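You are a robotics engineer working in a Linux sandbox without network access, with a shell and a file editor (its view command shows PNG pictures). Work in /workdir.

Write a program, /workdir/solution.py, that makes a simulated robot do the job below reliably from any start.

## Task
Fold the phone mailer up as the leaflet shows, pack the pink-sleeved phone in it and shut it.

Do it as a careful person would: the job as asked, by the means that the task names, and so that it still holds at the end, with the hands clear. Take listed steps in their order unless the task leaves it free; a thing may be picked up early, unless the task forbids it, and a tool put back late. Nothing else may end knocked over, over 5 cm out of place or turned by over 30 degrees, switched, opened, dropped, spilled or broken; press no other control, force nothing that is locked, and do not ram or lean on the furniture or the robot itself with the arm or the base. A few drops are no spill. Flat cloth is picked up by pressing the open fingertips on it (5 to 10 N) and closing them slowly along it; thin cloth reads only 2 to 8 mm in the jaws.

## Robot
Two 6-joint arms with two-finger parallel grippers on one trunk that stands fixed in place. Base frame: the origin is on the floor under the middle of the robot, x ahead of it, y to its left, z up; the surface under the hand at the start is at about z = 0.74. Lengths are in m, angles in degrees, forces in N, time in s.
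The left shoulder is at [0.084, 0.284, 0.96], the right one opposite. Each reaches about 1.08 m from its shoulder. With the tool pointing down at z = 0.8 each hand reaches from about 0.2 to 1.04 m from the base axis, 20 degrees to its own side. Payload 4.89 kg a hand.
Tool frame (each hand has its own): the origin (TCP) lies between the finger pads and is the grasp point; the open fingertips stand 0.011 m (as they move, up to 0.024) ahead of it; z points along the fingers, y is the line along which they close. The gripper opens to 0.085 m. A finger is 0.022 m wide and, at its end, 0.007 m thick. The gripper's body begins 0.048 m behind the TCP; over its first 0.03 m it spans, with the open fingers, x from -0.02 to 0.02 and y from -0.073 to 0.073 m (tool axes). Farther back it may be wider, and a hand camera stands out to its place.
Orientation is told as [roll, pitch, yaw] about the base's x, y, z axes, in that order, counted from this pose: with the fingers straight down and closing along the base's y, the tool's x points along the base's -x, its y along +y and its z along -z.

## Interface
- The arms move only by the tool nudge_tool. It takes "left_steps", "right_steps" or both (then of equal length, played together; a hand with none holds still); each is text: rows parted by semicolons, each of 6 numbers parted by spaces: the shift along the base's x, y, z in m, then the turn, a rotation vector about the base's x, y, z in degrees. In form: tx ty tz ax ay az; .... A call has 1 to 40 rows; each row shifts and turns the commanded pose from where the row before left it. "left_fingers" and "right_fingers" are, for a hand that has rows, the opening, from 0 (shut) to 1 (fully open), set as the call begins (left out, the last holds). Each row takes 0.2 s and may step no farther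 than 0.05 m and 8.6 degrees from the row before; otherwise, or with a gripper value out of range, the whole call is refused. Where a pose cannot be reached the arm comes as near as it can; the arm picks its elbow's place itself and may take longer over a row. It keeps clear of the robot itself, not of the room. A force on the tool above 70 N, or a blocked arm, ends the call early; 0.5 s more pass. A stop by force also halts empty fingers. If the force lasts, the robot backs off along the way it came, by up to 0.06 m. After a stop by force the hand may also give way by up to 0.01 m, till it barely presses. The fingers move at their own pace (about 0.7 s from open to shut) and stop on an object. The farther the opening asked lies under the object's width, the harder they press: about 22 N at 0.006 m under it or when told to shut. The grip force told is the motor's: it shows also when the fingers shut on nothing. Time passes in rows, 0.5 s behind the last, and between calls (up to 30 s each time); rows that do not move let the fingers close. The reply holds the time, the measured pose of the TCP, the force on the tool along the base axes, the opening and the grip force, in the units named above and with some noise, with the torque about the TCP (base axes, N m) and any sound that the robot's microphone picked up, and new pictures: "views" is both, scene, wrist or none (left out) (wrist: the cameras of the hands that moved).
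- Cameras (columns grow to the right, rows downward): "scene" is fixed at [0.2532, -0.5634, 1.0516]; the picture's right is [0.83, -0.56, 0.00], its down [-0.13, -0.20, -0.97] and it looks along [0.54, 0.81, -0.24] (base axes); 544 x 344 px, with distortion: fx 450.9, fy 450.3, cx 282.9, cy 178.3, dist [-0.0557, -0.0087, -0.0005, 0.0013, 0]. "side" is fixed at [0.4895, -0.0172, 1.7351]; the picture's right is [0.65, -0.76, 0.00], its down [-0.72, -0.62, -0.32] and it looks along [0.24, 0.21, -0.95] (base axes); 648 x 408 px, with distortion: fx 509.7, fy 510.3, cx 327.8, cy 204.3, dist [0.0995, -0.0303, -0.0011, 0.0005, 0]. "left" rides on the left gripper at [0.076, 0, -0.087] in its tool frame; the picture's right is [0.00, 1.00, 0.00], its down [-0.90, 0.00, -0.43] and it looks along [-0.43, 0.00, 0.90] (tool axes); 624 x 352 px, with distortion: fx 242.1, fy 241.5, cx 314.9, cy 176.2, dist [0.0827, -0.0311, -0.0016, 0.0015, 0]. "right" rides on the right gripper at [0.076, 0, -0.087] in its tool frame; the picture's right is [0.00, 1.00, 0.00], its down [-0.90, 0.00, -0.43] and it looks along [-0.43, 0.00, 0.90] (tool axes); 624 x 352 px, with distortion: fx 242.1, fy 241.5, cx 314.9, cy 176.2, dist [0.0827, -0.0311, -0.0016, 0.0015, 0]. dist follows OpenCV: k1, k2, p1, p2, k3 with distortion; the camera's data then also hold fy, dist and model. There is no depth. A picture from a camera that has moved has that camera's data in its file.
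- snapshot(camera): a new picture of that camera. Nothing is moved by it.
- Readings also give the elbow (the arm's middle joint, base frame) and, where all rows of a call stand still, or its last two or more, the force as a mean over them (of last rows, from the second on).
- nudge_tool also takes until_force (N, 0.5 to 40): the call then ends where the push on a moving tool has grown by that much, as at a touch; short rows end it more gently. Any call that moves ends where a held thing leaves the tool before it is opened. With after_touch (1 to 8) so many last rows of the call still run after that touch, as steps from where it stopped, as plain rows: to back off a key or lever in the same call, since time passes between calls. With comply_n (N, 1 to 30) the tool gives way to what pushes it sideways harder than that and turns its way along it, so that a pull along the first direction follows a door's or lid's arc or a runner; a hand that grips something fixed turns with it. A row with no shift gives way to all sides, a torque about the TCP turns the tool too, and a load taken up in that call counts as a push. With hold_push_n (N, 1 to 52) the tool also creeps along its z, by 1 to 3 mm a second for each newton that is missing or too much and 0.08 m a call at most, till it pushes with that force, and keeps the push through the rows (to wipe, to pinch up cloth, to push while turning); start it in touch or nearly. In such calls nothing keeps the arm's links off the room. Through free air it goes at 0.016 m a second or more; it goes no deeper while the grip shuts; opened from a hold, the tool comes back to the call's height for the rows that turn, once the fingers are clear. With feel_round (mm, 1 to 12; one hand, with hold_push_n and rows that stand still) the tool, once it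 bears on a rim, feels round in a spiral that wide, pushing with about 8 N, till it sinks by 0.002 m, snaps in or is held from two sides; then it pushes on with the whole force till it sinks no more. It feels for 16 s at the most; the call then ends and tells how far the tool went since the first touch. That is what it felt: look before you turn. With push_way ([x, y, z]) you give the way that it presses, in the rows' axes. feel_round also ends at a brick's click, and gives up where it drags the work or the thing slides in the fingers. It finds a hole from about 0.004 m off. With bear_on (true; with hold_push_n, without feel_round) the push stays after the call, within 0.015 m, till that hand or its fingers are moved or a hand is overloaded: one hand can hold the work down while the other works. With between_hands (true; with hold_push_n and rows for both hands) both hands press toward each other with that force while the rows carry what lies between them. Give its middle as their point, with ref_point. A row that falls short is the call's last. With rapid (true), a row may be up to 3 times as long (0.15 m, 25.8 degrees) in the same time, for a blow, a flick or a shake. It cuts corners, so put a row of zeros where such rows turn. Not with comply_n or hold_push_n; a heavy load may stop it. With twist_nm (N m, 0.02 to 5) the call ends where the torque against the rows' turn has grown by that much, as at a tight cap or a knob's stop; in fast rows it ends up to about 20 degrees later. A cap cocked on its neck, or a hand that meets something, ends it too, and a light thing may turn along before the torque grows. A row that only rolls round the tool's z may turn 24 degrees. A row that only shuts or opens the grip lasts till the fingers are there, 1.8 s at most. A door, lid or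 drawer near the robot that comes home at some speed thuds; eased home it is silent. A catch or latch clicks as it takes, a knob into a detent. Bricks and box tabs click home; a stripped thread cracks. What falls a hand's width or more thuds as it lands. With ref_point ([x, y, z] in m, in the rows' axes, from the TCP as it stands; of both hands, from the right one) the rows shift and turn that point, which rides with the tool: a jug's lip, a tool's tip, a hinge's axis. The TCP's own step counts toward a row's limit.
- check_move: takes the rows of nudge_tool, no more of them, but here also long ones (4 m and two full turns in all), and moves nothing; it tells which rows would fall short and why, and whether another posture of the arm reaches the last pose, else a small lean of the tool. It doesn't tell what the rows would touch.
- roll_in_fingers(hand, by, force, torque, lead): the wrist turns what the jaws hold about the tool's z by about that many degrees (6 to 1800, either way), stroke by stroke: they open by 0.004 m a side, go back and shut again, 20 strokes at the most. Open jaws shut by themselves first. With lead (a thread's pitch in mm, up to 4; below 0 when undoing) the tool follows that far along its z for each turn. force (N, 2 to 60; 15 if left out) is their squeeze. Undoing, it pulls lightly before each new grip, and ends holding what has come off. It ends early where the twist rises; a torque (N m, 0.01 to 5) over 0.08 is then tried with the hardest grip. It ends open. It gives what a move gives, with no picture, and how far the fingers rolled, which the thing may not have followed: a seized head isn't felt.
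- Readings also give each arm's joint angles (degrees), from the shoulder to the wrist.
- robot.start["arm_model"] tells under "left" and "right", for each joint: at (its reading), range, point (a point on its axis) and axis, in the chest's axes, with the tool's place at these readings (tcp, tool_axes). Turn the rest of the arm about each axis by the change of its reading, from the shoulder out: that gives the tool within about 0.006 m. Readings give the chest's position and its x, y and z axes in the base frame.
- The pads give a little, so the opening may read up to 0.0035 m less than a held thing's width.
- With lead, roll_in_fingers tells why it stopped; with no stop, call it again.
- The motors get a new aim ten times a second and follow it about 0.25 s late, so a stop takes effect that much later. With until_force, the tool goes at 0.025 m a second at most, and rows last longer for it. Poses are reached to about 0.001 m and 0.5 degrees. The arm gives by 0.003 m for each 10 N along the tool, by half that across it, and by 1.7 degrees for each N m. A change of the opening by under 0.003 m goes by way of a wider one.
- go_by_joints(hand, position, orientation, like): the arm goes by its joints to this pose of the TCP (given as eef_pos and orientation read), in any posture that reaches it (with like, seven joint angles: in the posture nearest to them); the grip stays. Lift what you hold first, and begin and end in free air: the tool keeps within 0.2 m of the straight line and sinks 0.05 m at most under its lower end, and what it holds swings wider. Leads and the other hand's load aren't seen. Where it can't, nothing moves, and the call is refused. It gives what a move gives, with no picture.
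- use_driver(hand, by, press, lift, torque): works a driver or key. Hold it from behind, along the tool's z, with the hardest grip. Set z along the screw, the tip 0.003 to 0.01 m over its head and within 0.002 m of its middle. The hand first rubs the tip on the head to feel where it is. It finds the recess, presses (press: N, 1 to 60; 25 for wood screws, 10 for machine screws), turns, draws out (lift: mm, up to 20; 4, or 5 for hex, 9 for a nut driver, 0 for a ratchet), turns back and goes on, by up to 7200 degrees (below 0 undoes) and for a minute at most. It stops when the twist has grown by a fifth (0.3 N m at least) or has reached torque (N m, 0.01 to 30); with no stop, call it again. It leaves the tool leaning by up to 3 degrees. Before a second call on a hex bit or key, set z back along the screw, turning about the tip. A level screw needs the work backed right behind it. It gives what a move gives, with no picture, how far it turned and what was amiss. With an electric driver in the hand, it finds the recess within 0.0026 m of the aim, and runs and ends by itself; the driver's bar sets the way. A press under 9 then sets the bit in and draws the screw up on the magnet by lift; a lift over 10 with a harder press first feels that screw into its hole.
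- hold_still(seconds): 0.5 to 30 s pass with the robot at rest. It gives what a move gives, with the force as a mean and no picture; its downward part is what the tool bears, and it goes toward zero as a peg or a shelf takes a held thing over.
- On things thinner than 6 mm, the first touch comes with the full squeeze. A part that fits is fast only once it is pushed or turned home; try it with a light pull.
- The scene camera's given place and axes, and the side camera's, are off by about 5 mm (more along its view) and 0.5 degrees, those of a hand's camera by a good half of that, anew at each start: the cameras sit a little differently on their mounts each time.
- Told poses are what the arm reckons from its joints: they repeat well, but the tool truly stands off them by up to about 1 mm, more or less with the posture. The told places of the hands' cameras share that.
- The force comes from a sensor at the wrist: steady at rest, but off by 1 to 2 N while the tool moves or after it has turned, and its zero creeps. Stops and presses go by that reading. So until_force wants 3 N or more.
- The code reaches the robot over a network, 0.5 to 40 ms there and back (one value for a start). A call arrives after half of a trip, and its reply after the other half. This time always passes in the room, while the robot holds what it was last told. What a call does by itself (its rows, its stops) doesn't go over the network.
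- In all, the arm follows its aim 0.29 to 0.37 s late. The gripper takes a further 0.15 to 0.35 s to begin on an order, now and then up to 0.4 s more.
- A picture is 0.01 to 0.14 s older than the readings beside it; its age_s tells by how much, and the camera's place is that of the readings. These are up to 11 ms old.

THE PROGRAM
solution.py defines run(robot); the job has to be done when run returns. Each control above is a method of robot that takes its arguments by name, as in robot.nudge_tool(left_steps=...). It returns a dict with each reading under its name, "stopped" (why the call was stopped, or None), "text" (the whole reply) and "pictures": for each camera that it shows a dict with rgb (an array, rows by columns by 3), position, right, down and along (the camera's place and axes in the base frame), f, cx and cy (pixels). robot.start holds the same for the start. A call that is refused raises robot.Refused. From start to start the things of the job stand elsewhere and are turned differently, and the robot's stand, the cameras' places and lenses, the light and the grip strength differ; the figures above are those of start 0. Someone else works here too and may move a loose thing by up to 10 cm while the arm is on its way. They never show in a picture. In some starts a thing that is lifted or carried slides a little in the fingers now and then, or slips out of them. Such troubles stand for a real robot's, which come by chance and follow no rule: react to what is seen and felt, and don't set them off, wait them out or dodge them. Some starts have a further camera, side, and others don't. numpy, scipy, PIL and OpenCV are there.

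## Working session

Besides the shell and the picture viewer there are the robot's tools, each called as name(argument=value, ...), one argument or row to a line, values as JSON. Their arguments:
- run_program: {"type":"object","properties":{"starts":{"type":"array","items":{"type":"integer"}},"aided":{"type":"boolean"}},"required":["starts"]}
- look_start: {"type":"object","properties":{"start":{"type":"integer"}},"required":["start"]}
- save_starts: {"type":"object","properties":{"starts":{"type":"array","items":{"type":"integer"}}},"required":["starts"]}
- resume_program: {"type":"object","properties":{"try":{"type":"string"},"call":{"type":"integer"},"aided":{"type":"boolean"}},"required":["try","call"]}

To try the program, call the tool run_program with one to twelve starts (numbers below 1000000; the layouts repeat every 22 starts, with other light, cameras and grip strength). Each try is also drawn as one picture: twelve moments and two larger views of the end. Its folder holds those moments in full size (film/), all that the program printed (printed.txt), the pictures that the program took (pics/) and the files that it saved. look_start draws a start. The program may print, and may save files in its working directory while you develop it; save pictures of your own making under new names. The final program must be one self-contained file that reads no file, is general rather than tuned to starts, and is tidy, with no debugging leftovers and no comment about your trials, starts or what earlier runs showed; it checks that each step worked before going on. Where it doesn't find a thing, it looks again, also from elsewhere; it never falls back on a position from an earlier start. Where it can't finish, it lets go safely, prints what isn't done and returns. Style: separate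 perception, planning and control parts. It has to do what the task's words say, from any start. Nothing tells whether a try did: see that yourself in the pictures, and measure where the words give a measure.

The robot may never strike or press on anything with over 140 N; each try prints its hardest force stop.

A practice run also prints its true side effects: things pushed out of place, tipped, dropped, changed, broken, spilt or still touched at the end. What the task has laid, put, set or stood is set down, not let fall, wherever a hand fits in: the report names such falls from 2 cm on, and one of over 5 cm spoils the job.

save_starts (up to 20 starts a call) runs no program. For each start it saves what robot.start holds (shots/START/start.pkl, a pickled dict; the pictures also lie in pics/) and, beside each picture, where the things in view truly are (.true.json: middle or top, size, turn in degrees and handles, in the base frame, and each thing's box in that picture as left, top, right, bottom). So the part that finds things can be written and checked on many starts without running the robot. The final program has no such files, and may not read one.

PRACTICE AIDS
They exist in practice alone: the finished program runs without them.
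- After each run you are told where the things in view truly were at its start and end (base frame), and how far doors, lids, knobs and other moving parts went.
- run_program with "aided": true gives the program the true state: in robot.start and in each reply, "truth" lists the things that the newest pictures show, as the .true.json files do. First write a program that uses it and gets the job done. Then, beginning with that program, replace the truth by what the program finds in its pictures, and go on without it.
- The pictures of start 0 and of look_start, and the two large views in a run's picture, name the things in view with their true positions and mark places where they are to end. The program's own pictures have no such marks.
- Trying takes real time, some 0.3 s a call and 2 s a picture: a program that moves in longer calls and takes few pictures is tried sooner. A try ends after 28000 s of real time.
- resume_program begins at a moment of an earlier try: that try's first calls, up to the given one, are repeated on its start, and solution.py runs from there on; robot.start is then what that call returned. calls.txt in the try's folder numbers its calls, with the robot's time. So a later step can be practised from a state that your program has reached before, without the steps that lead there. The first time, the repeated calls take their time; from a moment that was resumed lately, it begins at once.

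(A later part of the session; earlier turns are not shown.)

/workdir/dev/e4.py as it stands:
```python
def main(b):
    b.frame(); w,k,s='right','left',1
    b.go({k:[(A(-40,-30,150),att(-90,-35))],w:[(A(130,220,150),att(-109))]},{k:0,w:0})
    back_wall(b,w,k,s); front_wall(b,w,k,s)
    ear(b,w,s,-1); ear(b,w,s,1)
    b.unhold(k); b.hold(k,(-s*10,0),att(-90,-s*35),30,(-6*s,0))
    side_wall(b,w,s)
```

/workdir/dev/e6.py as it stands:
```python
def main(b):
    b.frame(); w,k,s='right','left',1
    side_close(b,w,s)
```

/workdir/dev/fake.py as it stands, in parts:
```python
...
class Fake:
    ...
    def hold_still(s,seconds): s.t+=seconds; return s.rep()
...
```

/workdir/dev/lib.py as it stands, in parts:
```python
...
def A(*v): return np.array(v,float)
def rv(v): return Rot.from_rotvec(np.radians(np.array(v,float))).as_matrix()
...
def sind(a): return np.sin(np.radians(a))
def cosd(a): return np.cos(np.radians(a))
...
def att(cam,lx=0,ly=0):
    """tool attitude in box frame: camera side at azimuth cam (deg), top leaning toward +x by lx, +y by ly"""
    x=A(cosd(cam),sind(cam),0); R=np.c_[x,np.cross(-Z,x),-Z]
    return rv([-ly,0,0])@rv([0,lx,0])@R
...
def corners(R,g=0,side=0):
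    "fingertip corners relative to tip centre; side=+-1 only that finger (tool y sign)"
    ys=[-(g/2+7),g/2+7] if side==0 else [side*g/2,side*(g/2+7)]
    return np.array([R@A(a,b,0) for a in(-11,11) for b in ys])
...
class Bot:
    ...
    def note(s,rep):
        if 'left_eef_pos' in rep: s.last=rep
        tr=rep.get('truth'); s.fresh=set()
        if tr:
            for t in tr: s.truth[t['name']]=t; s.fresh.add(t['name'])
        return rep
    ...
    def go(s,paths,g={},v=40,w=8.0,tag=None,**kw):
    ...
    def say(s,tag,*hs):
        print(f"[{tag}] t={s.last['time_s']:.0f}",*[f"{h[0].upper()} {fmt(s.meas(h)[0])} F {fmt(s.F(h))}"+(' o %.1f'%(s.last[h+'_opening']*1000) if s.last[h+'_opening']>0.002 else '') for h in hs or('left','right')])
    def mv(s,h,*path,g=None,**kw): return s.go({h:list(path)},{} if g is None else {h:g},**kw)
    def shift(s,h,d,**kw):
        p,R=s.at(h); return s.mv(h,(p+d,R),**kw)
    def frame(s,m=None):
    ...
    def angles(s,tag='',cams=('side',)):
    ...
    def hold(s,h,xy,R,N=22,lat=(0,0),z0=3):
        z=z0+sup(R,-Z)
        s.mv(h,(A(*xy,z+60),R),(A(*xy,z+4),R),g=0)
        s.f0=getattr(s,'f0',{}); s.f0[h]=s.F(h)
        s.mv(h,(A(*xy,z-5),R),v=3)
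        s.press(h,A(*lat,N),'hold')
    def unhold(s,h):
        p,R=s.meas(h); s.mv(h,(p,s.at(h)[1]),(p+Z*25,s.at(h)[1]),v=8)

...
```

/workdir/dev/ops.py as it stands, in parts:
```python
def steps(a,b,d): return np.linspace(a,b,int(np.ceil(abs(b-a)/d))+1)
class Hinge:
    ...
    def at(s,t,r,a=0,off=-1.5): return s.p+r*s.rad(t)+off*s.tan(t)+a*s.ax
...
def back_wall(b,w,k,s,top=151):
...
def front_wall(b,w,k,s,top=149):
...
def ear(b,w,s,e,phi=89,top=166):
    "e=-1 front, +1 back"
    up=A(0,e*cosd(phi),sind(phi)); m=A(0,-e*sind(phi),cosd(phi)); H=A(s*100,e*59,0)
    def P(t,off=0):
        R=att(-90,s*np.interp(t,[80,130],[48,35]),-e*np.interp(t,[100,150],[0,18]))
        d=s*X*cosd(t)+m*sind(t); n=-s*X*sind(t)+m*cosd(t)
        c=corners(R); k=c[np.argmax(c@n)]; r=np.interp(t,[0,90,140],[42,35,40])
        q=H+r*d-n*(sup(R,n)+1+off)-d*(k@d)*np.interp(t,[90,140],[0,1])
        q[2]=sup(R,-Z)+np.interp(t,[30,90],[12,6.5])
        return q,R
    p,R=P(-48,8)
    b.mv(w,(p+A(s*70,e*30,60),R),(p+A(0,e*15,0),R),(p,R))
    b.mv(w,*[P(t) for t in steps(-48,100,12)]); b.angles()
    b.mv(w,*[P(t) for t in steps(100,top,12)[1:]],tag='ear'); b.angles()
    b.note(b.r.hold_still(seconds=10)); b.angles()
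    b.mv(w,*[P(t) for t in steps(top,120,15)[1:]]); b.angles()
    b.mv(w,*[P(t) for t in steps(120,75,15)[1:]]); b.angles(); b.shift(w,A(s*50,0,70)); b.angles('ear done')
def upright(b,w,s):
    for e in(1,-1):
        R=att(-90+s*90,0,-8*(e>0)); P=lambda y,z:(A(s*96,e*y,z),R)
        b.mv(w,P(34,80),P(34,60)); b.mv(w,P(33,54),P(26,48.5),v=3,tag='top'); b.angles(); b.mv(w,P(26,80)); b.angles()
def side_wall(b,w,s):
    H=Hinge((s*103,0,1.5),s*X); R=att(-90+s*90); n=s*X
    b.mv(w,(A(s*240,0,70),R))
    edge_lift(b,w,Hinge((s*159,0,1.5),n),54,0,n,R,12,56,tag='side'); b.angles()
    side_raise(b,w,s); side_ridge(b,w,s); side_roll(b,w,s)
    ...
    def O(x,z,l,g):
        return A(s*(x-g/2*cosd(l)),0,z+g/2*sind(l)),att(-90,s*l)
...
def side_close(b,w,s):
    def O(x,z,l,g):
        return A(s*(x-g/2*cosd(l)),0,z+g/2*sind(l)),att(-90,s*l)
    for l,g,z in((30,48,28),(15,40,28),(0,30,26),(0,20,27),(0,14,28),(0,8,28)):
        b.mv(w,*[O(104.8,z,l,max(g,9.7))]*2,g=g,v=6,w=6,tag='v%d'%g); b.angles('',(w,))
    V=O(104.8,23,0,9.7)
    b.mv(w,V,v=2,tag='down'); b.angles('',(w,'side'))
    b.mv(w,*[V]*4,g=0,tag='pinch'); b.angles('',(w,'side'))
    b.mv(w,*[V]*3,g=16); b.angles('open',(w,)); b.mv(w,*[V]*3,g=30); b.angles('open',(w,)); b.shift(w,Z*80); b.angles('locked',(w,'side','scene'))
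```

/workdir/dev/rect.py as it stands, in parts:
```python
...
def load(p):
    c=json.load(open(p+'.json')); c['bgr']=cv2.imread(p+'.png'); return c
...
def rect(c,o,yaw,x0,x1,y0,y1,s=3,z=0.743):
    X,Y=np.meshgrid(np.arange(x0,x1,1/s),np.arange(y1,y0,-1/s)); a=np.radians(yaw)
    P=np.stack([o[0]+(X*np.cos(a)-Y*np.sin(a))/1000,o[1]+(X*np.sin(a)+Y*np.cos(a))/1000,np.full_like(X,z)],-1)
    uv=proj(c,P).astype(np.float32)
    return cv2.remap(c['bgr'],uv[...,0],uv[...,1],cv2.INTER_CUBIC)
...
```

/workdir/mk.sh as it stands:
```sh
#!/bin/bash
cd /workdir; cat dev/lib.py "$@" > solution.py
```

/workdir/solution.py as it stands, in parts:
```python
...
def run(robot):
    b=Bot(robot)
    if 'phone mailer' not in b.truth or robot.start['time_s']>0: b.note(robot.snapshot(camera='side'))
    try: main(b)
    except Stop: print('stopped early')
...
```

View /workdir/tmp/a.png

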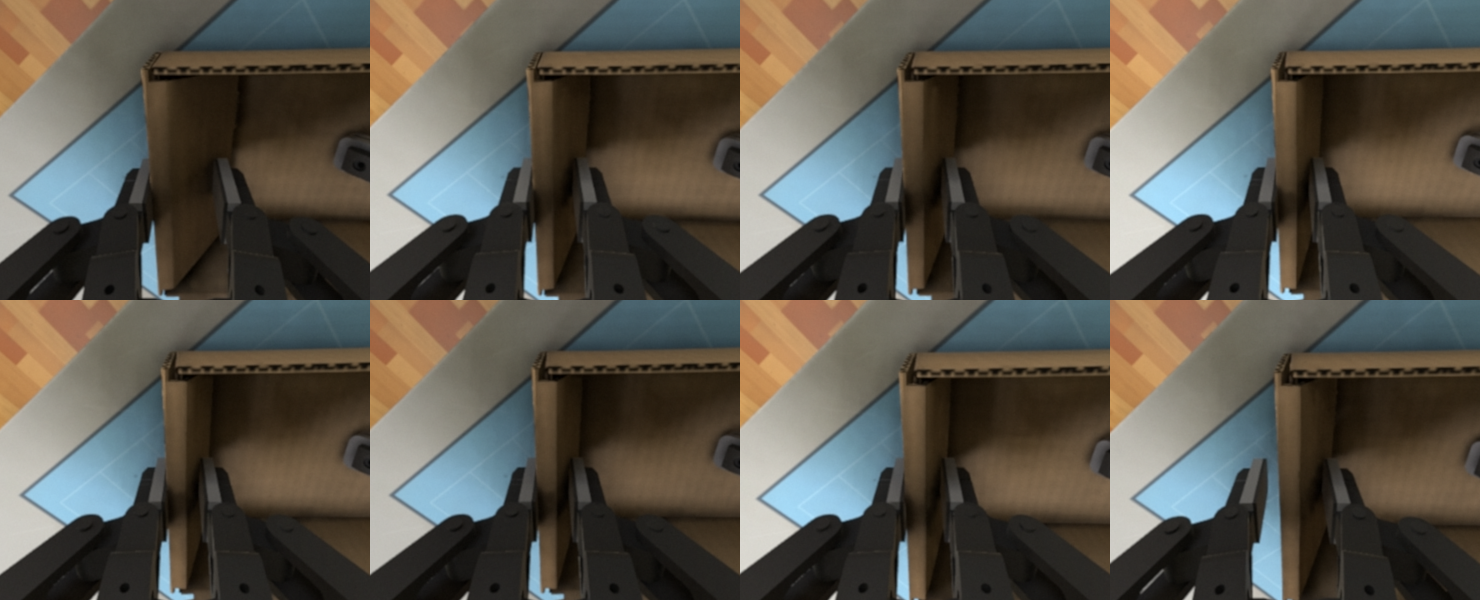

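```bash
cd /workdir; python3 - <<'E'
s=open('dev/ops.py').read()
i=s.index("    for l,g,z in((30,48,28)")
s=s[:i]+'''    for l,g,z in((30,48,28),(15,40,28),(0,35,22),(0,35,6),(0,22,6),(0,14,6),(0,8,6)):
        b.mv(w,*[O(104.8,z,l,max(g,9.7))]*2,g=g,v=6,w=6,tag='v%d'%g); b.angles('',(w,))
    V=O(104.8,6,0,9.7)
    b.mv(w,*[V]*4,g=0,tag='pinch'); b.angles('',(w,'side'))
    b.mv(w,*[V]*3,g=13); b.angles('open',(w,)); b.mv(w,*[V]*3,g=30); b.angles('open',(w,)); b.shift(w,Z*80); b.angles('locked',(w,'side','scene'))
'''
open('dev/ops.py','w').write(s)
E
./mk.sh dev/ops.py dev/e6.py
```

```text
(no output)
```

resume_program(
  try="031_start1",
  call=137,
  aided=true,
)

```text
start 1: the program ran to its end; ended at 239 s after 27 calls; force stops 0; side effects: post mailer is still touched; picture: runs/033_start1/film.png
truly, at the start (base frame, m): phone mailer middle [0.759, 0.046, 0.741], turned -129.0 degrees; pink-sleeved phone middle [0.74, 0.314, 0.75], turned 128.0 degrees; phone mailer inside top [0.762, 0.044, 0.743], turned -129.0 degrees; phone mailer left front ear middle [0.773, 0.197, 0.741], turned to -0.0 degrees (shut 90.0, open 0.0); phone mailer right inner wall middle [0.64, -0.101, 0.741], turned to 0.0 degrees (shut 90.0, open 0.0); phone mailer front wall middle [0.693, 0.1, 0.741], turned to 0.0 degrees (shut 90.0, open 0.0); phone mailer right wall top middle [0.659, -0.078, 0.741], turned to 0.0 degrees (shut 90.0, open 0.0); phone mailer right outer wall middle [0.677, -0.055, 0.741], turned to -0.0 degrees (shut 90.0, open 0.0); phone mailer right front ear middle [0.615, 0.002, 0.741], turned to -0.0 degrees (shut 90.0, open 0.0); phone mailer left wall top middle [0.86, 0.17, 0.741], turned to 0.0 degrees (shut 90.0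, open 0.0); phone mailer left outer wall middle [0.841, 0.147, 0.741], turned to -0.0 degrees (shut 90.0, open 0.0); phone mailer left inner wall middle [0.879, 0.193, 0.741], turned to 0.0 degrees (shut 90.0, open 0.0); phone mailer right back ear middle [0.745, -0.105, 0.741], turned to 0.0 degrees (shut 90.0, open 0.0); phone mailer right lid wing middle [0.822, -0.148, 0.741], turned to 0.0 degrees (shut 90.0, open 0.0); phone mailer left back ear middle [0.904, 0.091, 0.741], turned to 0.0 degrees (shut 90.0, open 0.0)
truly, at the end (base frame, m): phone mailer middle [0.759, 0.046, 0.741], turned -130.0 degrees; pink-sleeved phone middle [0.74, 0.314, 0.75], turned 128.0 degrees; phone mailer inside top [0.762, 0.043, 0.743], turned -130.0 degrees; phone mailer right wall top middle [0.695, -0.031, 0.795], turned to 77.4 degrees (shut 90.0, open 0.0); phone mailer front wall middle [0.713, 0.084, 0.768], turned to 88.9 degrees (shut 90.0, open 0.0); phone mailer back wall middle [0.805, 0.008, 0.768], turned to 87.4 degrees (shut 90.0, open 0.0); phone mailer right inner wall middle [0.698, -0.028, 0.77], turned to 101.7 degrees (shut 90.0, open 0.0); phone mailer right outer wall middle [0.693, -0.034, 0.768], turned to 89.6 degrees (shut 90.0, open 0.0); phone mailer right front ear middle [0.669, -0.01, 0.767], turned to 89.5 degrees (shut 90.0, open 0.0); phone mailer right back ear middle [0.722, -0.053, 0.768], turned to 89.5 degrees (shut 90.0, open 0.0); phone mailer right lid wing middle [0.756, -0.096, 0.847], turned to 1.3 degrees (shut 90.0, open 0.0); phone mailer left outer wall middle [0.842, 0.146, 0.742], turned to 0.0 degrees (shut 90.0, open 0.0); phone mailer lid middle [0.827, -0.01, 0.845], turned to -24.9 degrees (shut 90.0, open 0.0);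 phone mailer left front ear middle [0.779, 0.187, 0.766], turned to -35.2 degrees (shut 90.0, open 0.0); phone mailer left back ear middle [0.893, 0.094, 0.766], turned to -30.1 degrees (shut 90.0, open 0.0); phone mailer left wall top middle [0.861, 0.169, 0.742], turned to -0.0 degrees (shut 90.0, open 0.0)
truly, parts that move: phone mailer left front ear turns from 90 (shut) to 0 (open) degrees: -0 at the start, -35.2 to -0 on the way, -35.2 at the end; phone mailer right inner wall turns from 90 (shut) to 0 (open) degrees: 0 at the start, 0 to 108.1 on the way, 101.7 at the end; phone mailer front wall turns from 90 (shut) to 0 (open) degrees: 0 at the start, 0 to 88.9 on the way, 88.9 at the end; phone mailer right wall top turns from 90 (shut) to 0 (open) degrees: 0 at the start, 0 to 98.4 on the way, 77.4 at the end; phone mailer right outer wall turns from 90 (shut) to 0 (open) degrees: -0 at the start, -0 to 90.5 on the way, 89.6 at the end; phone mailer right front ear turns from 90 (shut) to 0 (open) degrees: -0 at the start, -0 to 98.2 on the way, 89.5 at the end; phone mailer left wall top turns from 90 (shut) to 0 (open) degrees: 0 at the start, 0 to 0 on the way, -0 at the end; phone mailer left outer wall turns from 90 (shut) to 0 (open) degrees: -0 at the start, -0 to 0.1 on the way, 0 at the end
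[v48] t=222 R 83.1 -0.1 40.3 F 0.9 -0.6 0.2 o 47.9
  <> box -0.0 0.0 1.0 -130.0 0 BW=87 FW=89 LBE=-30 LFE=-35 L=-25 RBE=98 RFE=98 RIW=28 RLW=1 ROW=90 RWT=70
   !! ['stopped in row 4 (right hand): the held thing left the tool; the commanded pose is now the measured one']
[v40] t=224 R 85.5 0.4 34.0 F -0.7 0.4 1.2 o 39.9
  <> RIW=34 RWT=84
[v35] t=226 R 88.0 0.1 22.6 F -1.7 0.4 0.7 o 35.7
  <> RBE=93 RFE=94 RIW=42 RWT=98
[v35] t=228 R 87.1 -0.1 6.9 F -1.6 -0.6 1.2 o 35.7
  <> RBE=92 RFE=93 RIW=51
[v22] t=229 R 92.6 -0.1 5.4 F -5.4 -1.5 -0.3 o 24.5
  <> RBE=89 RFE=89 RIW=73 ROW=89 RWT=90
[v14] t=230 R 97.0 0.0 6.4 F -5.6 -1.0 0.1 o 16.1
  <> RIW=99 RWT=73
[v8] t=232 R 100.2 0.4 6.5 F -2.1 -2.4 1.1 o 9.1
  <> RIW=108 ROW=90 RWT=72
[pinch] t=234 R 100.3 0.4 6.4 F -3.5 2.3 1.0 o 9.1
  <>
  <open> RIW=102 RWT=77
  <open>
  <locked>
```

```bash
cd /workdir
python3 - <<'E'
s=open('dev/ops.py').read()
s=s.replace("""    b.mv(w,*[P(t) for t in steps(-48,100,12)]); b.angles()
    b.mv(w,*[P(t) for t in steps(100,top,12)[1:]],tag='ear'); b.angles()
    b.note(b.r.hold_still(seconds=10)); b.angles()
    b.mv(w,*[P(t) for t in steps(top,120,15)[1:]]); b.angles()
    b.mv(w,*[P(t) for t in steps(120,75,15)[1:]]); b.angles(); b.shift""","""    b.mv(w,*[P(t) for t in steps(-48,top,12)],tag='ear'); b.angles()
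    b.note(b.r.hold_still(seconds=10))
    b.mv(w,*[P(t) for t in steps(top,75,15)[1:]]); b.shift""")
i=s.index("    for l,g,z in((30,48,28)")
s=s[:i]+'''    for l,g,z in((30,48,28),(15,40,28),(0,35,22),(0,35,6),(0,22,6),(0,14,6),(0,8,6)):
        b.mv(w,*[O(104.8,z,l,max(g,9.7))]*2,g=g,v=6,w=6)
    b.say('pinch',w); V=O(104.8,6,0,9.7)
    b.mv(w,*[V]*3,g=13); b.mv(w,*[V]*3,g=24); b.shift(w,Z*80); b.angles('locked',(w,))
    seat(b,w,s)
def seat(b,w,s):
    R=att(-90+s*90); P=lambda z:(A(s*98,0,z),R)
    b.mv(w,P(85),P(62),g=0); rep=b.mv(w,P(47),v=3,tag='seat'); b.angles('',(w,'side'))
    b.note(b.r.hold_still(seconds=10)); b.mv(w,P(62),v=6); b.mv(w,P(110)); b.angles('seated',(w,'side'))
def swap(b,w,s,x=20,lean=20):
    "w (working on side s so far) takes over the hold; returns the new worker"
    k='left' if w=='right' else 'right'
    b.unhold(k); b.go({k:[(A(-s*30,0,110),b.at(k)[1]),(A(-s*200,0,130),att(-90,-s*35))],w:[(A(s*110,-10,130),att(-90,s*lean))]},{k:0,w:0})
    b.hold(w,(s*x,0),att(-90,s*lean),30,(6*s,0)); return k
class Lid:
    def __init__(s,back):
        s.R=rv([-back,0,0]); s.h=A(0,61,54.4)
    def pose(s,x,q,a,R): return s.h+s.R@A(x,-q,a),s.R@R
def wing(b,w,s,back=27):
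    L=Lid(back); R=att(-90+s*90,s*48); a=68; g=70
    def P(t,off=0,r=30):
        d=s*X*cosd(t)-Y*sind(t); n=-s*X*sind(t)-Y*cosd(t)
        c=corners(R,g,int(np.sign(-R[1,1]))); k=c[np.argmax(c@(n-s*X*0.01))]
        p=A(s*92,0,0)+r*d-n*(1.5+off)-k
        return L.pose(p[0],-p[1],a,R)
    p,Q=P(0,18)
    b.mv(w,(A(s*220,40,130),Q),(p+s*X*60,Q),(p,Q),g=g)
    b.mv(w,*[P(t) for t in steps(0,135,12)],tag='wing'); b.angles()
    for g,q in((70,24),(48,24),(26,22),(10,10.5)):
        b.mv(w,*[L.pose(s*68,q-max(g,12)/2,a,R)]*3,g=g,v=10)
    b.say('pinch',w); b.angles()
    b.note(b.r.hold_still(seconds=8))
    b.mv(w,*[L.pose(s*68,12,a,R)]*3,g=40); b.mv(w,*[L.pose(s*70,24,a,R)]*3,g=70)
    b.mv(w,L.pose(s*170,24,a+50,R)); b.angles('wing done')
def flap(b,w,s,back=27):
    def P(Lb,psi,c=10):
        C=Lid(Lb).pose(s*45,0,115,np.eye(3))[0]; R=att(-90+s*90,0,-psi)
        return C-R[:,2]*c,R
    p,R=P(back+5,0)
    b.mv(w,(p+A(s*100,0,70),R),(p+Z*70,R),g=70); b.mv(w,(p,R),v=20); b.mv(w,*[(p,R)]*4,g=0,tag='flap grip'); b.angles()
    b.mv(w,*[P(back+5+t*(50-back),45*t) for t in steps(0,1,.15)[1:]],w=5,tag='twist'); b.angles()
    b.mv(w,*[P(back+t*(55-back),22+23*t) for t in steps(1,0,.25)[1:]],w=5)
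    b.mv(w,*[P(back,22)]*3,g=40); b.mv(w,P(back,22,70)); b.angles('flap done')
def phone(b,w):
    t=b.truth['pink-sleeved phone']; p=b.Rb.T@(np.array(t['centre'])-b.ob)*1000
    yaw=t['yaw']+90-np.degrees(np.arctan2(b.Rb[1,0],b.Rb[0,0])); cam=(yaw+90)%180+90; R=att(cam)
    P=lambda z:(A(p[0],p[1],z),R)
    b.mv(w,P(130),g=85); b.mv(w,P(40)); b.mv(w,P(8),v=10); b.mv(w,*[P(8)]*4,g=50,tag='grip')
    b.mv(w,P(100),v=20,tag='lift'); R=att(180)
    b.mv(w,(A(-150,-25,100),R),(A(0,-15,100),R),v=25); b.mv(w,(A(0,-3,60),R),(A(0,-3,16),R),v=15)
    b.mv(w,(A(0,-3,10.3),R),v=2,tag='set'); b.mv(w,*[(A(0,-3,10.3),R)]*4,g=65); b.mv(w,(A(0,-10,80),R),(A(-60,-30,150),R),v=20); b.angles('packed')
def shut(b,w,k,s,back=27):
    b.hold(k,(-s*101,-5),att(-90,-s*35),35,(0,0),z0=56.3)
    g=36; x=-s*15; h=A(x,61,54.4); D=lambda t:A(0,-sind(t),cosd(t))
    def P(L,th,c=25,lead=0):
        R=att(-90+s*90,0,-np.interp(L,[40,60,72],[0,11,23])); n=D(L+th+90)
        cs=corners(R,g,int(np.sign(-R[1,1]))); k=cs[np.argmax(cs@n)]*A(0,1,1)
        return h+115*D(L)+c*D(L+th)+n*(lead-1.5)-k,R
    p,R=P(-back,50,lead=-15)
    b.mv(w,(p+A(s*100,-40,70),R),(p+Z*50,R),(p,R),g=g)
    TH=lambda L:np.interp(L,[-back,-back+15,15,45,58],[50,65,78,92,110])
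    for L0,L1 in((-back,15),(15,45),(45,60),(60,67),(67,73)):
        b.mv(w,*[P(L,TH(L),lead=np.interp(L,[0,58],[1,3.5])) for L in steps(L0,L1,6)[1:]],v=12,tag='L%d'%L1); b.angles('',('side','scene'))
    p,R=b.at(w); b.mv(w,(p+A(0,-14,-2),R),v=4,tag='off'); b.angles('',('side','scene'))
    R=att(-90+s*90,0,-30); Q=lambda z:(A(x,-33-g/2*cosd(30),z-g/2*sind(30)),R)
    b.mv(w,Q(75),Q(53),v=6,tag='down'); b.angles('',('side','scene'))
    b.note(b.r.hold_still(seconds=10)); b.mv(w,Q(62),v=3); b.angles('',('side','scene')); b.mv(w,Q(130)); b.unhold(k)
    b.note(b.r.hold_still(seconds=10)); b.angles('end',('side','scene'))
'''
open('dev/ops.py','w').write(s)
open('dev/e4.py','w').write('''def main(b):
    b.frame(); R,L='right','left'
    b.go({L:[(A(-40,-30,150),att(-90,-35))],R:[(A(130,220,150),att(-109))]},{L:0,R:0})
    back_wall(b,R,L,1); front_wall(b,R,L,1)
    ear(b,R,1,-1); ear(b,R,1,1); swap(b,R,1)
    ear(b,L,-1,-1); ear(b,L,-1,1); upright(b,L,-1); side_wall(b,L,-1); swap(b,L,-1)
    side_wall(b,R,1); wing(b,R,1); swap(b,R,1); wing(b,L,-1); flap(b,L,-1)
    b.unhold(R); b.mv(R,(A(40,0,110),att(-90,20)),(A(200,0,150),att(-90,20)))
    phone(b,L); shut(b,R,L,1)
''')
open('dev/e6.py','w').write('''def main(b):
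    b.frame(); R,L='right','left'
    seat(b,R,1); swap(b,R,1)
    ear(b,L,-1,-1); ear(b,L,-1,1); side_wall(b,L,-1)
    wing(b,L,-1); swap(b,L,-1); wing(b,R,1); flap(b,R,1)
''')
E
./mk.sh dev/ops.py dev/e4.py; python3 dev/fake.py 1 | tail -30;./mk.sh dev/ops.py dev/e6.py; tail -3 runs/033_start1/calls.txt; cat dev/fake.py
```

```text
1 calls 209 t 480 {'hands': np.float64(4.781), 'arms': np.float64(30.465), 'd': np.float64(1.066)}
162 238.8 s snapshot
163 238.8 s snapshot
164 238.8 s snapshot
"""dry run of solution.py: kinematics only"""
import sys, pickle, json, numpy as np, importlib.util
from scipy.spatial.transform import Rotation as Rot
R0=np.diag([-1.,1,-1]); Z=np.array([0,0,1.])
def ik(h,p,R):
    sg=1 if h=='right' else -1
    S=np.array([0.06,-0.42*sg,0.96]); z=R[:,2]; W=p-0.242*z-S
    phi=np.arctan2(W[1],W[0])-np.arcsin(sg*0.134/np.hypot(W[0],W[1]))
    r=np.array([np.cos(phi),np.sin(phi),0]); n=np.array([-r[1],r[0],0])
    a5=np.cross(z,n); s5=np.linalg.norm(a5); a5/=s5
    J=W-0.1*a5; u,v=J@r,J[2]; d=np.hypot(u,v)
    c=np.clip((d*d-.425**2-.392**2)/(2*.425*.392),-1,1); q3=np.arccos(c)
    el=np.arctan2(v,u)+np.arctan2(.392*np.sin(q3),.425+.392*np.cos(q3))
    q2=90-np.degrees(el); q4=q2+np.degrees(q3)+np.degrees(np.arctan2(a5[2],a5@r))
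    x=R[:,0]; q6=sg*np.degrees(np.arctan2(np.cross(-a5,x)@z,-a5@x))
    E=S+.425*(np.cos(el)*r+np.sin(el)*Z)+sg*.007*n
    return dict(q=[sg*np.degrees(phi),q2,np.degrees(q3),q4,np.degrees(np.arccos(-sg*z@n)),q6],d=d,E=E,J4=S+J-sg*.127*n,J5=S+J,W=S+W)
def boxes(g):
    "tool frame mm: (centre, half, R)"
    a=24+np.sqrt(57.5**2-(g/2-5.7)**2)-57.2; B=[]; I=np.eye(3)
    def link(p,q,hw,ht):
        p,q=np.array([0,*p]),np.array([0,*q]); d=q-p; L=np.linalg.norm(d); d/=L
        B.append(((p+q)/2,np.array([hw,ht,L/2+ht*.7]),np.c_[[1,0,0],np.cross(d,[1,0,0]),d]))
    t=(85-g)/85*.8
    for s in(1,-1):
        y=g/2
        B.append((np.array([0,s*(y+3.75),a-18.75]),np.array([11,3.75,18.75]),I))
        link((s*(y+8),a-22),(s*(y+9),a-42),11,4)
        link((s*(y+8),a-44.5),(s*(y+25.5),a-51),13.5,6)
        link((s*(y+7.5),a-44.5),(s*13.2,-77.5),19.5,5)
        D=(s*(30.6+31.7*np.cos(t-.119)),-83.5+31.7*np.sin(t-.119))
        link((s*(y+25.5),a-51),D,12,6); link(D,(s*30.6,-83.5),12,7)
    B.append((np.array([0,0,-72.]),np.array([20,38,9.]),I))
    B.append((np.array([0,0,-110.]),np.array([36,40,30.]),I))
    B.append((np.array([0,0,-190.]),np.array([37,37,50.]),I))
    C=np.c_[[0,1,0],[-.9,0,-.43],[-.43,0,.9]]
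    B.append((np.array([76,0,-87.])-11.5*C[:,2],np.array([21,21,11.5]),C))
    return B
G=np.array([(a,b,c) for a in(-1,0,1) for b in(-1,0,1) for c in(-1,-.5,0,.5,1)])
def solid(p,R,g): return [(p*1000+R@c,h,R@Q) for c,h,Q in boxes(g)]
def pts(B): return np.vstack([c+(G*h)@Q.T for c,h,Q in B])
def dist(P,B):
    out=[]
    for c,h,Q in B:
        q=np.abs((P-c)@Q)-h; out.append(np.linalg.norm(np.maximum(q,0),axis=1)+np.minimum(q.max(1),0))
    return np.min(out,0)
def armballs(k):
    P=[k['E']+(k['J4']-k['E'])*t for t in np.linspace(0,1,9)]+[(k['J4']+k['J5'])/2,k['J5'],(k['J5']+k['W'])/2,k['W']]
    return np.array(P)*1000
class Refused(Exception): pass
class Fake:
    Refused=Refused
    def __init__(s,k):
        s.start=pickle.load(open(f'/workdir/shots/{k}/start.pkl','rb')); T={}
        for c in('scene','side','left','right'):
            for t in json.load(open(f'/workdir/shots/{k}/pics/000_{c}.true.json'))['things']: T[t['name']]=t
        s.T=list(T.values()); s.start['truth']=s.T; s.t=0; s.n=0
        s.p={h:np.array(s.start[h+'_eef_pos']) for h in('left','right')}
        s.R={h:Rot.from_euler('xyz',s.start[h+'_orientation'],degrees=True).as_matrix()@R0 for h in s.p}
        s.g={h:85. for h in s.p}; s.q6={h:0 for h in s.p}; s.worst=dict(hands=1e9,arms=1e9,d=0)
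    def rep(s):
        o=dict(stopped=None,text='',time_s=s.t,truth=s.T,pictures={})
        for h in s.p:
            o[h+'_eef_pos']=list(s.p[h]); o[h+'_orientation']=list(Rot.from_matrix(s.R[h]@R0).as_euler('xyz',degrees=True))
            low=pts(solid(s.p[h],s.R[h],s.g[h]))[:,2].min()
            o[h+'_ft_force']=[0,0,max(0,743-low)*2.8]; o[h+'_opening']=s.g[h]/1000; o[h+'_wrist_torque']=[0,0,0]; o[h+'_finger_force']=0
        return o
    def snapshot(s,camera): return s.rep()
    def hold_still(s,seconds): s.t+=seconds; return s.rep()
    def nudge_tool(s,**a):
        s.n+=1; rows={h:[np.array(r.split(),float) for r in a[h+'_steps'].split(';')] for h in s.p if a.get(h+'_steps')}
        for h in rows:
            if a.get(h+'_fingers') is not None: s.g[h]=a[h+'_fingers']*85
        n=len(next(iter(rows.values()))); s.t+=.2*n+.5; warn={}
        for i in range(n):
            for h in rows:
                r=rows[h][i]; s.p[h]=s.p[h]+r[:3]; s.R[h]=Rot.from_rotvec(np.radians(r[3:])).as_matrix()@s.R[h]
            K={h:ik(h,s.p[h],s.R[h]) for h in s.p}; B={h:solid(s.p[h],s.R[h],s.g[h]) for h in s.p}
            for h,k in K.items():
                if k['d']>.805: warn[h+' reach']=max(warn.get(h+' reach',0),round(k['d'],3))
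                if abs(k['q'][5])>170 or abs(k['q'][5]-s.q6[h])>100: warn[h+' q6']=round(k['q'][5])
                s.q6[h]=k['q'][5]; s.worst['d']=max(s.worst['d'],k['d'])
                if k['J4'][2]<.81: warn[h+' wrist low']=round(k['J4'][2],3)
                if pts(B[h][2:6]+B[h][8:])[:,2].min()<748: warn[h+' body low']=1
            d=min(dist(pts(B['left']),B['right']).min(),dist(pts(B['right']),B['left']).min())
            L,R=armballs(K['left']),armballs(K['right'])
            e=min(np.linalg.norm(L[:,None]-R,axis=2).min()-110,dist(L,B['right']).min()-55,dist(R,B['left']).min()-55)
            s.worst['hands']=min(s.worst['hands'],d); s.worst['arms']=min(s.worst['arms'],e)
            if d<8: warn['hands']=min(warn.get('hands',99),round(d))
            if e<20: warn['arms']=min(warn.get('arms',99),round(e))
        if warn:
            import traceback
            ln=[f'{f.name}:{f.lineno}' for f in traceback.extract_stack() if 'solution' in f.filename][1:-1]
            sys.stderr.write(f'WARN call {s.n} {ln} {warn}\n')
        return s.rep()
if __name__=='__main__':
    import io,contextlib
    sp=importlib.util.spec_from_file_location('solution','/workdir/solution.py'); m=importlib.util.module_from_spec(sp); sp.loader.exec_module(m)
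    for k in sys.argv[1:]:
        f=Fake(int(k))
        with contextlib.redirect_stdout(io.StringIO()): m.run(f)
        print(k,'calls',f.n,'t',round(f.t),{a:round(b,3) for a,b in f.worst.items()})WARN call 49 ['main:333', 'swap:273'] {'left reach': np.float64(0.844)}
WARN call 50 ['main:333', 'swap:274', 'hold:121', 'mv:89'] {'left reach': np.float64(0.844)}
WARN call 51 ['main:333', 'swap:274', 'hold:123', 'mv:89'] {'left reach': np.float64(0.844)}
WARN call 52 ['main:333', 'swap:274', 'hold:124', 'press:117', 'shift:91', 'mv:89'] {'left reach': np.float64(0.844)}
WARN call 53 ['main:333', 'swap:274', 'hold:124', 'press:117', 'shift:91', 'mv:89'] {'left reach': np.float64(0.844)}
WARN call 54 ['main:333', 'swap:274', 'hold:124', 'press:117', 'shift:91', 'mv:89'] {'left reach': np.float64(0.844)}
WARN call 55 ['main:334', 'ear:213', 'mv:89'] {'left reach': np.float64(0.82)}
WARN call 57 ['main:334', 'ear:216', 'mv:89'] {'left reach': np.float64(0.806)}
WARN call 58 ['main:334', 'ear:216', 'shift:91', 'mv:89'] {'left reach': np.float64(0.829)}
WARN call 59 ['main:334', 'ear:213', 'mv:89'] {'left reach': np.float64(0.969)}
WARN call 60 ['main:334', 'ear:214', 'mv:89'] {'left reach': np.float64(0.901)}
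WARN call 61 ['main:334', 'ear:216', 'mv:89'] {'left reach': np.float64(0.838)}
WARN call 62 ['main:334', 'ear:216', 'shift:91', 'mv:89'] {'left reach': np.float64(0.871)}
WARN call 63 ['main:334', 'upright:220', 'mv:89'] {'left reach': np.float64(0.869)}
WARN call 88 ['main:334', 'side_wall:225', 'side_roll:254', 'mv:89'] {'left reach': np.float64(0.86)}
WARN call 89 ['main:334', 'side_wall:225', 'side_roll:256', 'mv:89'] {'left reach': np.float64(0.847)}
WARN call 90 ['main:334', 'side_wall:225', 'side_roll:256', 'mv:89'] {'left reach': np.float64(0.822)}
WARN call 91 ['main:334', 'side_wall:225', 'side_roll:256', 'mv:89'] {'left reach': np.float64(0.807)}
WARN call 95 ['main:334', 'side_wall:225', 'side_roll:257', 'side_close:262', 'mv:89'] {'hands': 5}
WARN call 139 ['main:335', 'side_wall:225', 'side_roll:257', 'side_close:262', 'mv:89'] {'hands': 5}
WARN call 160 ['main:335', 'swap:273'] {'left reach': np.float64(0.844)}
WARN call 161 ['main:335', 'swap:274', 'hold:121', 'mv:89'] {'left reach': np.float64(0.844)}
WARN call 162 ['main:335', 'swap:274', 'hold:123', 'mv:89'] {'left reach': np.float64(0.844)}
WARN call 163 ['main:335', 'swap:274', 'hold:124', 'press:117', 'shift:91', 'mv:89'] {'left reach': np.float64(0.844)}
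WARN call 164 ['main:335', 'swap:274', 'hold:124', 'press:117', 'shift:91', 'mv:89'] {'left reach': np.float64(0.844)}
WARN call 165 ['main:335', 'swap:274', 'hold:124', 'press:117', 'shift:91', 'mv:89'] {'left reach': np.float64(0.844)}
WARN call 166 ['main:335', 'wing:287', 'mv:89'] {'left reach': np.float64(1.066)}
WARN call 167 ['main:335', 'wing:288', 'mv:89'] {'left reach': np.float64(1.025)}
WARN call 168 ['main:335', 'wing:290', 'mv:89'] {'left reach': np.float64(0.976)}
WARN call 169 ['main:335', 'wing:290', 'mv:89'] {'left reach': np.float64(0.971)}
WARN call 170 ['main:335', 'wing:290', 'mv:89'] {'left reach': np.float64(0.964)}
WARN call 171 ['main:335', 'wing:290', 'mv:89'] {'left reach': np.float64(0.967)}
WARN call 172 ['main:335', 'wing:293', 'mv:89'] {'left reach': np.float64(0.96)}
WARN call 173 ['main:335', 'wing:293', 'mv:89'] {'left reach': np.float64(0.948)}
WARN call 174 ['main:335', 'wing:294', 'mv:89'] {'left reach': np.float64(1.021)}
WARN call 175 ['main:335', 'flap:300', 'mv:89'] {'left reach': np.float64(1.003)}
WARN call 176 ['main:335', 'flap:300', 'mv:89'] {'left reach': np.float64(0.85)}
WARN call 177 ['main:335', 'flap:300', 'mv:89'] {'left reach': np.float64(0.838)}
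WARN call 178 ['main:335', 'flap:301', 'mv:89'] {'left reach': np.float64(0.824)}
WARN call 199 ['main:337', 'shut:320', 'mv:89'] {'right reach': np.float64(0.845)}
WARN call 200 ['main:337', 'shut:323', 'mv:89'] {'right reach': np.float64(0.825)}
```

```bash
cd /workdir; python3 - <<'E'
import json,glob,pickle,numpy as np
for k in range(22):
    T={}
    st=pickle.load(open(f'shots/{k}/start.pkl','rb'))
    for f in glob.glob(f'shots/{k}/pics/*.true.json'):
        for t in json.load(open(f))['things']: T[t['name']]=t
    o=[]
    for n,t in sorted(T.items()):
        if n.startswith('phone mailer '): continue
        c=t.get('centre') or t.get('top')
        o.append(f"{n[:7]} {c[0]:.2f},{c[1]:.2f},{t.get('yaw',0):.0f}")
    print(k,''.join(c[:2] for c in sorted(st['pictures'])),'|'.join(o),'L',np.round(st['left_eef_pos'],2),'R',np.round(st['right_eef_pos'],2))
    if k==0: print({n:t.get('size') for n,t in T.items() if not n.startswith('phone mailer ')})
E
cat dev/rect.py
```

```text
0 leriscsi phone m 0.73,0.03,-112|pink-sl 0.66,0.40,-143 L [0.63 0.39 0.99] R [ 0.63 -0.13  0.99]
{'phone mailer': [0.206, 0.118, 0.003], 'pink-sleeved phone': [0.056, 0.134, 0.021]}
1 leriscsi phone m 0.76,0.05,-129|pink-sl 0.74,0.31,128 L [0.63 0.35 0.98] R [ 0.54 -0.15  1.07]
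2 leriscsi phone m 0.76,-0.01,-110|pink-sl 0.81,0.35,106 L [0.58 0.39 0.97] R [ 0.67 -0.2   1.02]
3 leriscsi phone m 0.74,-0.06,-77|pink-sl 0.69,0.41,115 L [0.53 0.33 0.98] R [ 0.53 -0.18  1.  ]
4 leriscsi phone m 0.61,0.39,-50|pink-sl 0.33,0.66,-106 L [0.21 0.78 1.07] R [0.56 0.01 1.01]
5 leriscsi phone m 0.75,0.13,-71|pink-sl 0.86,0.43,55 L [0.49 0.43 1.04] R [ 0.62 -0.06  1.02]
6 leriscsi phone m 0.44,-0.63,-109|pink-sl 0.69,-0.31,-59 L [ 0.56 -0.04  1.03] R [ 0.47 -0.55  1.02]
7 leriscsi phone m 0.78,0.25,151|pink-sl 0.70,0.50,66 L [0.46 0.56 1.02] R [ 0.56 -0.04  1.06]
8 leriscsi phone m 0.48,-0.57,-108|pink-sl 0.67,-0.32,-116 L [ 0.47 -0.08  0.98] R [ 0.44 -0.49  1.08]
9 leriscsi phone m 0.72,0.03,-92|pink-sl 0.72,0.35,103 L [0.53 0.4  0.99] R [ 0.55 -0.09  0.98]
10 leriscsi phone m 0.74,0.05,-83|pink-sl 0.76,0.32,-111 L [0.64 0.35 1.06] R [ 0.54 -0.16  1.06]
11 leriscsi phone m 0.57,-0.56,-151|pink-sl 0.68,-0.35,13 L [ 0.56 -0.06  1.03] R [ 0.38 -0.49  1.03]
12 leriscsi phone m 0.74,0.01,-109|pink-sl 0.82,0.29,-158 L [0.56 0.29 1.08] R [ 0.62 -0.25  1.06]
13 leriscsi phone m 0.73,-0.05,-76|pink-sl 0.79,0.33,166 L [0.29 0.54 1.  ] R [ 0.6  -0.19  1.01]
14 leriscsi phone m 0.74,0.04,-88|pink-sl 0.75,0.34,159 L [0.53 0.36 0.99] R [ 0.55 -0.1   1.02]
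15 leriscsi phone m 0.72,-0.03,-77|pink-sl 0.87,0.24,-118 L [0.71 0.31 0.99] R [ 0.69 -0.29  1.06]
16 leriscsi phone m 0.77,-0.03,-116|pink-sl 0.78,0.38,-30 L [0.58 0.33 0.99] R [ 0.61 -0.13  1.02]
17 leriscsi phone m 0.72,0.01,-80|pink-sl 0.78,0.35,81 L [0.52 0.35 0.98] R [ 0.63 -0.16  1.05]
18 leriscsi phone m 0.77,0.12,-65|pink-sl 0.85,0.35,137 L [0.68 0.39 1.04] R [ 0.55 -0.12  1.04]
19 leriscsi phone m 0.72,0.06,-65|pink-sl 0.77,0.41,91 L [0.55 0.44 1.05] R [ 0.62 -0.14  0.99]
20 leriscsi phone m 0.75,0.05,-71|pink-sl 0.86,0.33,100 L [0.64 0.48 1.04] R [ 0.65 -0.21  1.01]
21 leriscsi phone m 0.77,-0.24,-170|pink-sl 0.96,-0.02,170 L [0.64 0.05 1.  ] R [ 0.56 -0.37  1.  ]
import cv2, json, numpy as np
def load(p):
    c=json.load(open(p+'.json')); c['bgr']=cv2.imread(p+'.png'); return c
def proj(c,P):
    P=np.asarray(P,float); d=P-np.array(c['position'])
    x=d@np.array(c['right']); y=d@np.array(c['down']); z=d@np.array(c['along'])
    x=x/z; y=y/z; k1,k2,p1,p2,k3=c['dist']; r2=x*x+y*y; g=1+k1*r2+k2*r2*r2+k3*r2**3
    u=c['f']*(x*g+2*p1*x*y+p2*(r2+2*x*x))+c['cx']; v=c['fy']*(y*g+p1*(r2+2*y*y)+2*p2*x*y)+c['cy']
    bad=(z<=0)|(r2>2.6)
    return np.stack([np.where(bad,-1e4,u),np.where(bad,-1e4,v)],-1)
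def rect(c,o,yaw,x0,x1,y0,y1,s=3,z=0.743):
    X,Y=np.meshgrid(np.arange(x0,x1,1/s),np.arange(y1,y0,-1/s)); a=np.radians(yaw)
    P=np.stack([o[0]+(X*np.cos(a)-Y*np.sin(a))/1000,o[1]+(X*np.sin(a)+Y*np.cos(a))/1000,np.full_like(X,z)],-1)
    uv=proj(c,P).astype(np.float32)
    return cv2.remap(c['bgr'],uv[...,0],uv[...,1],cv2.INTER_CUBIC)
def grid(im,x0,x1,y0,y1,s,step=20):
    for x in range(int(np.ceil(x0/step)*step),x1,step):
        u=int((x-x0)*s); cv2.line(im,(u,0),(u,8),(0,255,255),1); cv2.putText(im,str(x),(u-10,20),0,0.35,(0,255,255),1)
        for y in range(int(np.ceil(y0/step)*step),y1,step): cv2.circle(im,(u,int((y1-y)*s)),1,(0,255,255),-1)
    for y in range(int(np.ceil(y0/step)*step),y1,step):
        v=int((y1-y)*s); cv2.putText(im,str(y),(2,v+3),0,0.35,(0,255,255),1)
    return im
```

```bash
cd /workdir; python3 - <<'E'
import sys; sys.path.insert(0,'dev')
from rect import *
T=[]
for k in (1,4,5,6,7,8,11,21):
    out=None
    for cam in ('scene','left','right','side'):
        c=load(f'shots/{k}/pics/000_{cam}')
        im=rect(c,(0,0),-90,-1000,1000,0,1400,s=0.25,z=0.74)
        if out is None: out=im
        else:
            m=im.sum(2)>0; out[m]=im[m]
    for sy,col in((420,(0,0,255)),(-420,(255,0,0))):
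        cv2.circle(out,(int((1000-sy)*.25),int((1400-60)*.25)),int(915*.25),col,1)
    cv2.putText(out,str(k),(5,25),0,1,(0,255,255),2); T.append(out)
T.append(0*out)
cv2.imwrite('tmp/a.png',np.vstack([np.hstack(T[i:i+3]) for i in(0,3,6)]))
E
```

```text
(no output)
```

View /workdir/tmp/a.png

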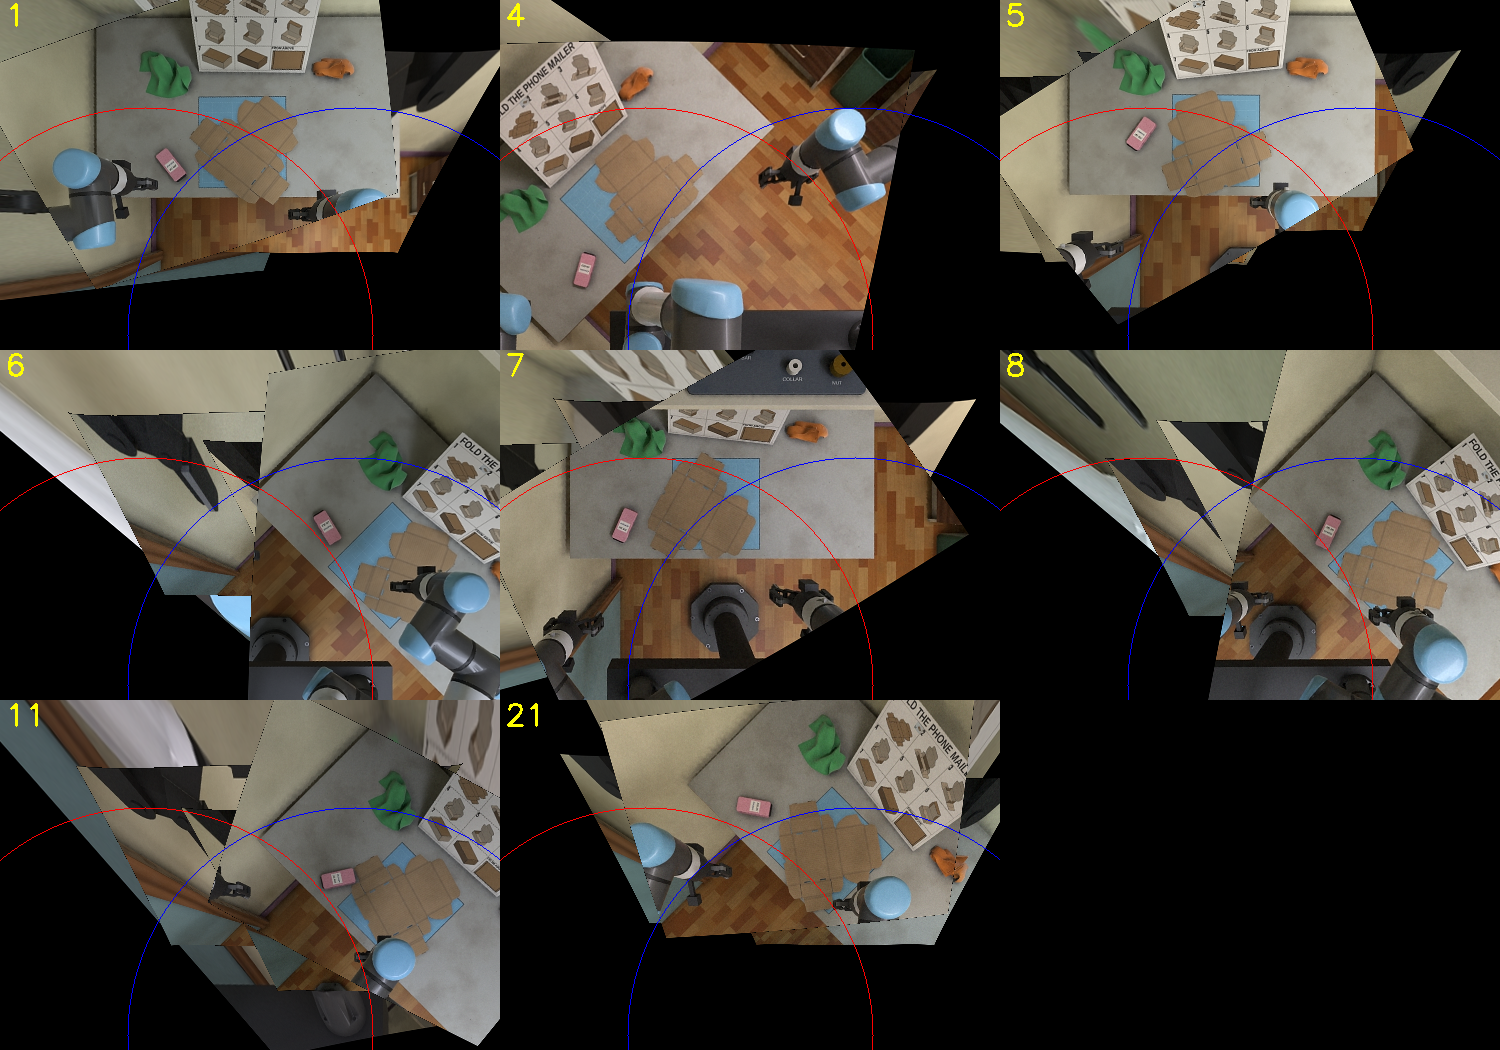

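```bash
cd /workdir; cat > dev/reach.py <<'E'
import sys,io,contextlib,importlib.util,numpy as np,traceback
sys.path.insert(0,'dev'); import fake
sp=importlib.util.spec_from_file_location('solution','/workdir/solution.py'); m=importlib.util.module_from_spec(sp); sp.loader.exec_module(m)
# record box-frame TCP poses per op
f=fake.Fake(1); rec=[]
old=f.nudge_tool
mail=[t for t in f.T if t['name']=='phone mailer'][0]; Rb=m.rv([0,0,mail['yaw']]); ob=np.array([*mail['centre'][:2],.74])
ik0=fake.ik
def ik(h,p,R):
    op=[x.name for x in traceback.extract_stack() if 'solution' in x.filename][2:]
    op=[o for o in op if o not in('go','mv','shift','hold','press','unhold')] or ['main']
    rec.append((h,op[-1],Rb.T@(p-ob),Rb.T@R)); return ik0(h,p,R)
fake.ik=ik
with contextlib.redirect_stdout(io.StringIO()),contextlib.redirect_stderr(io.StringIO()): m.run(f)
rec=rec[40:]
def ev(x,y,yaw,swap=False):
    Rb=m.rv([0,0,yaw]); out={}
    for h,op,p,R in rec:
        if op in('phone','main'): continue
        hh=h if not swap else {'left':'right','right':'left'}[h]
        k=ik0(hh,np.array([x,y,.74])+Rb@p,Rb@R); o=out.setdefault((hh[0],op),[0,0])
        o[0]=max(o[0],k['d']); o[1]=max(o[1],abs(k['q'][5]))
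    print((x,y,yaw,swap),' '.join(f"{a}.{b}:{v[0]:.2f}"+(f"/q{v[1]:.0f}" if v[1]>165 else '') for (a,b),v in out.items() if v[0]>.785 or v[1]>165))
for a in sys.argv[1:]: ev(*eval(a))
E
./mk.sh dev/ops.py dev/e4.py; python3 dev/reach.py .685,0,-90 .74,0,-90 .74,-.3,-45 .70,-.29,-45 .70,-.29,135,1 .62,.2,-45 .66,.12,-70
```

```text
(0.685, 0, -90, False) r.back_wall:0.81 r.edge_lift:0.80 r.shut:0.82
(0.74, 0, -90, False) r.back_wall:0.86 r.edge_lift:0.86 l.wing:0.82 r.wing:0.82 l.flap:0.82 r.shut:0.87
(0.74, -0.3, -45, False) r.back_wall:0.92 r.edge_lift:0.85 r.crease:0.82 r.front_wall:0.92 r.ear:0.97 l.swap:0.80 r.swap:1.00 l.upright:0.80 r.side_wall:0.86 l.side_raise:0.81 l.side_ridge:0.79 r.side_ridge:0.81 r.side_roll:0.88 l.side_close:0.80 l.seat:0.80 r.wing:1.04 l.flap:0.88 l.shut:0.83 r.shut:0.81
(0.7, -0.29, -45, False) r.back_wall:0.88 r.edge_lift:0.82 r.front_wall:0.88 r.ear:0.93 r.swap:0.96 r.side_wall:0.82 r.side_roll:0.84 r.wing:1.00 l.flap:0.85 l.shut:0.79
(0.7, -0.29, 135, 1) l.edge_lift:0.82 l.front_wall:0.83 r.ear:0.93 r.swap:0.82/q179 r.upright:0.79/q177 r.side_roll:0.84/q176 r.seat:0.62/q178 r.wing:0.83/q176 r.flap:0.73/q178 r.shut:0.75/q179 l.shut:0.92
(0.62, 0.2, -45, False) r.back_wall:0.98 r.edge_lift:0.97 r.crease:0.88 r.front_wall:0.91 r.ear:0.93 r.swap:0.99 r.side_wall:0.81 r.side_roll:0.82 r.wing:1.04 r.shut:0.91
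(0.66, 0.12, -70, False) r.back_wall:0.90 r.edge_lift:0.89 r.crease:0.79 r.swap:0.85 r.wing:0.89 r.shut:0.88
```

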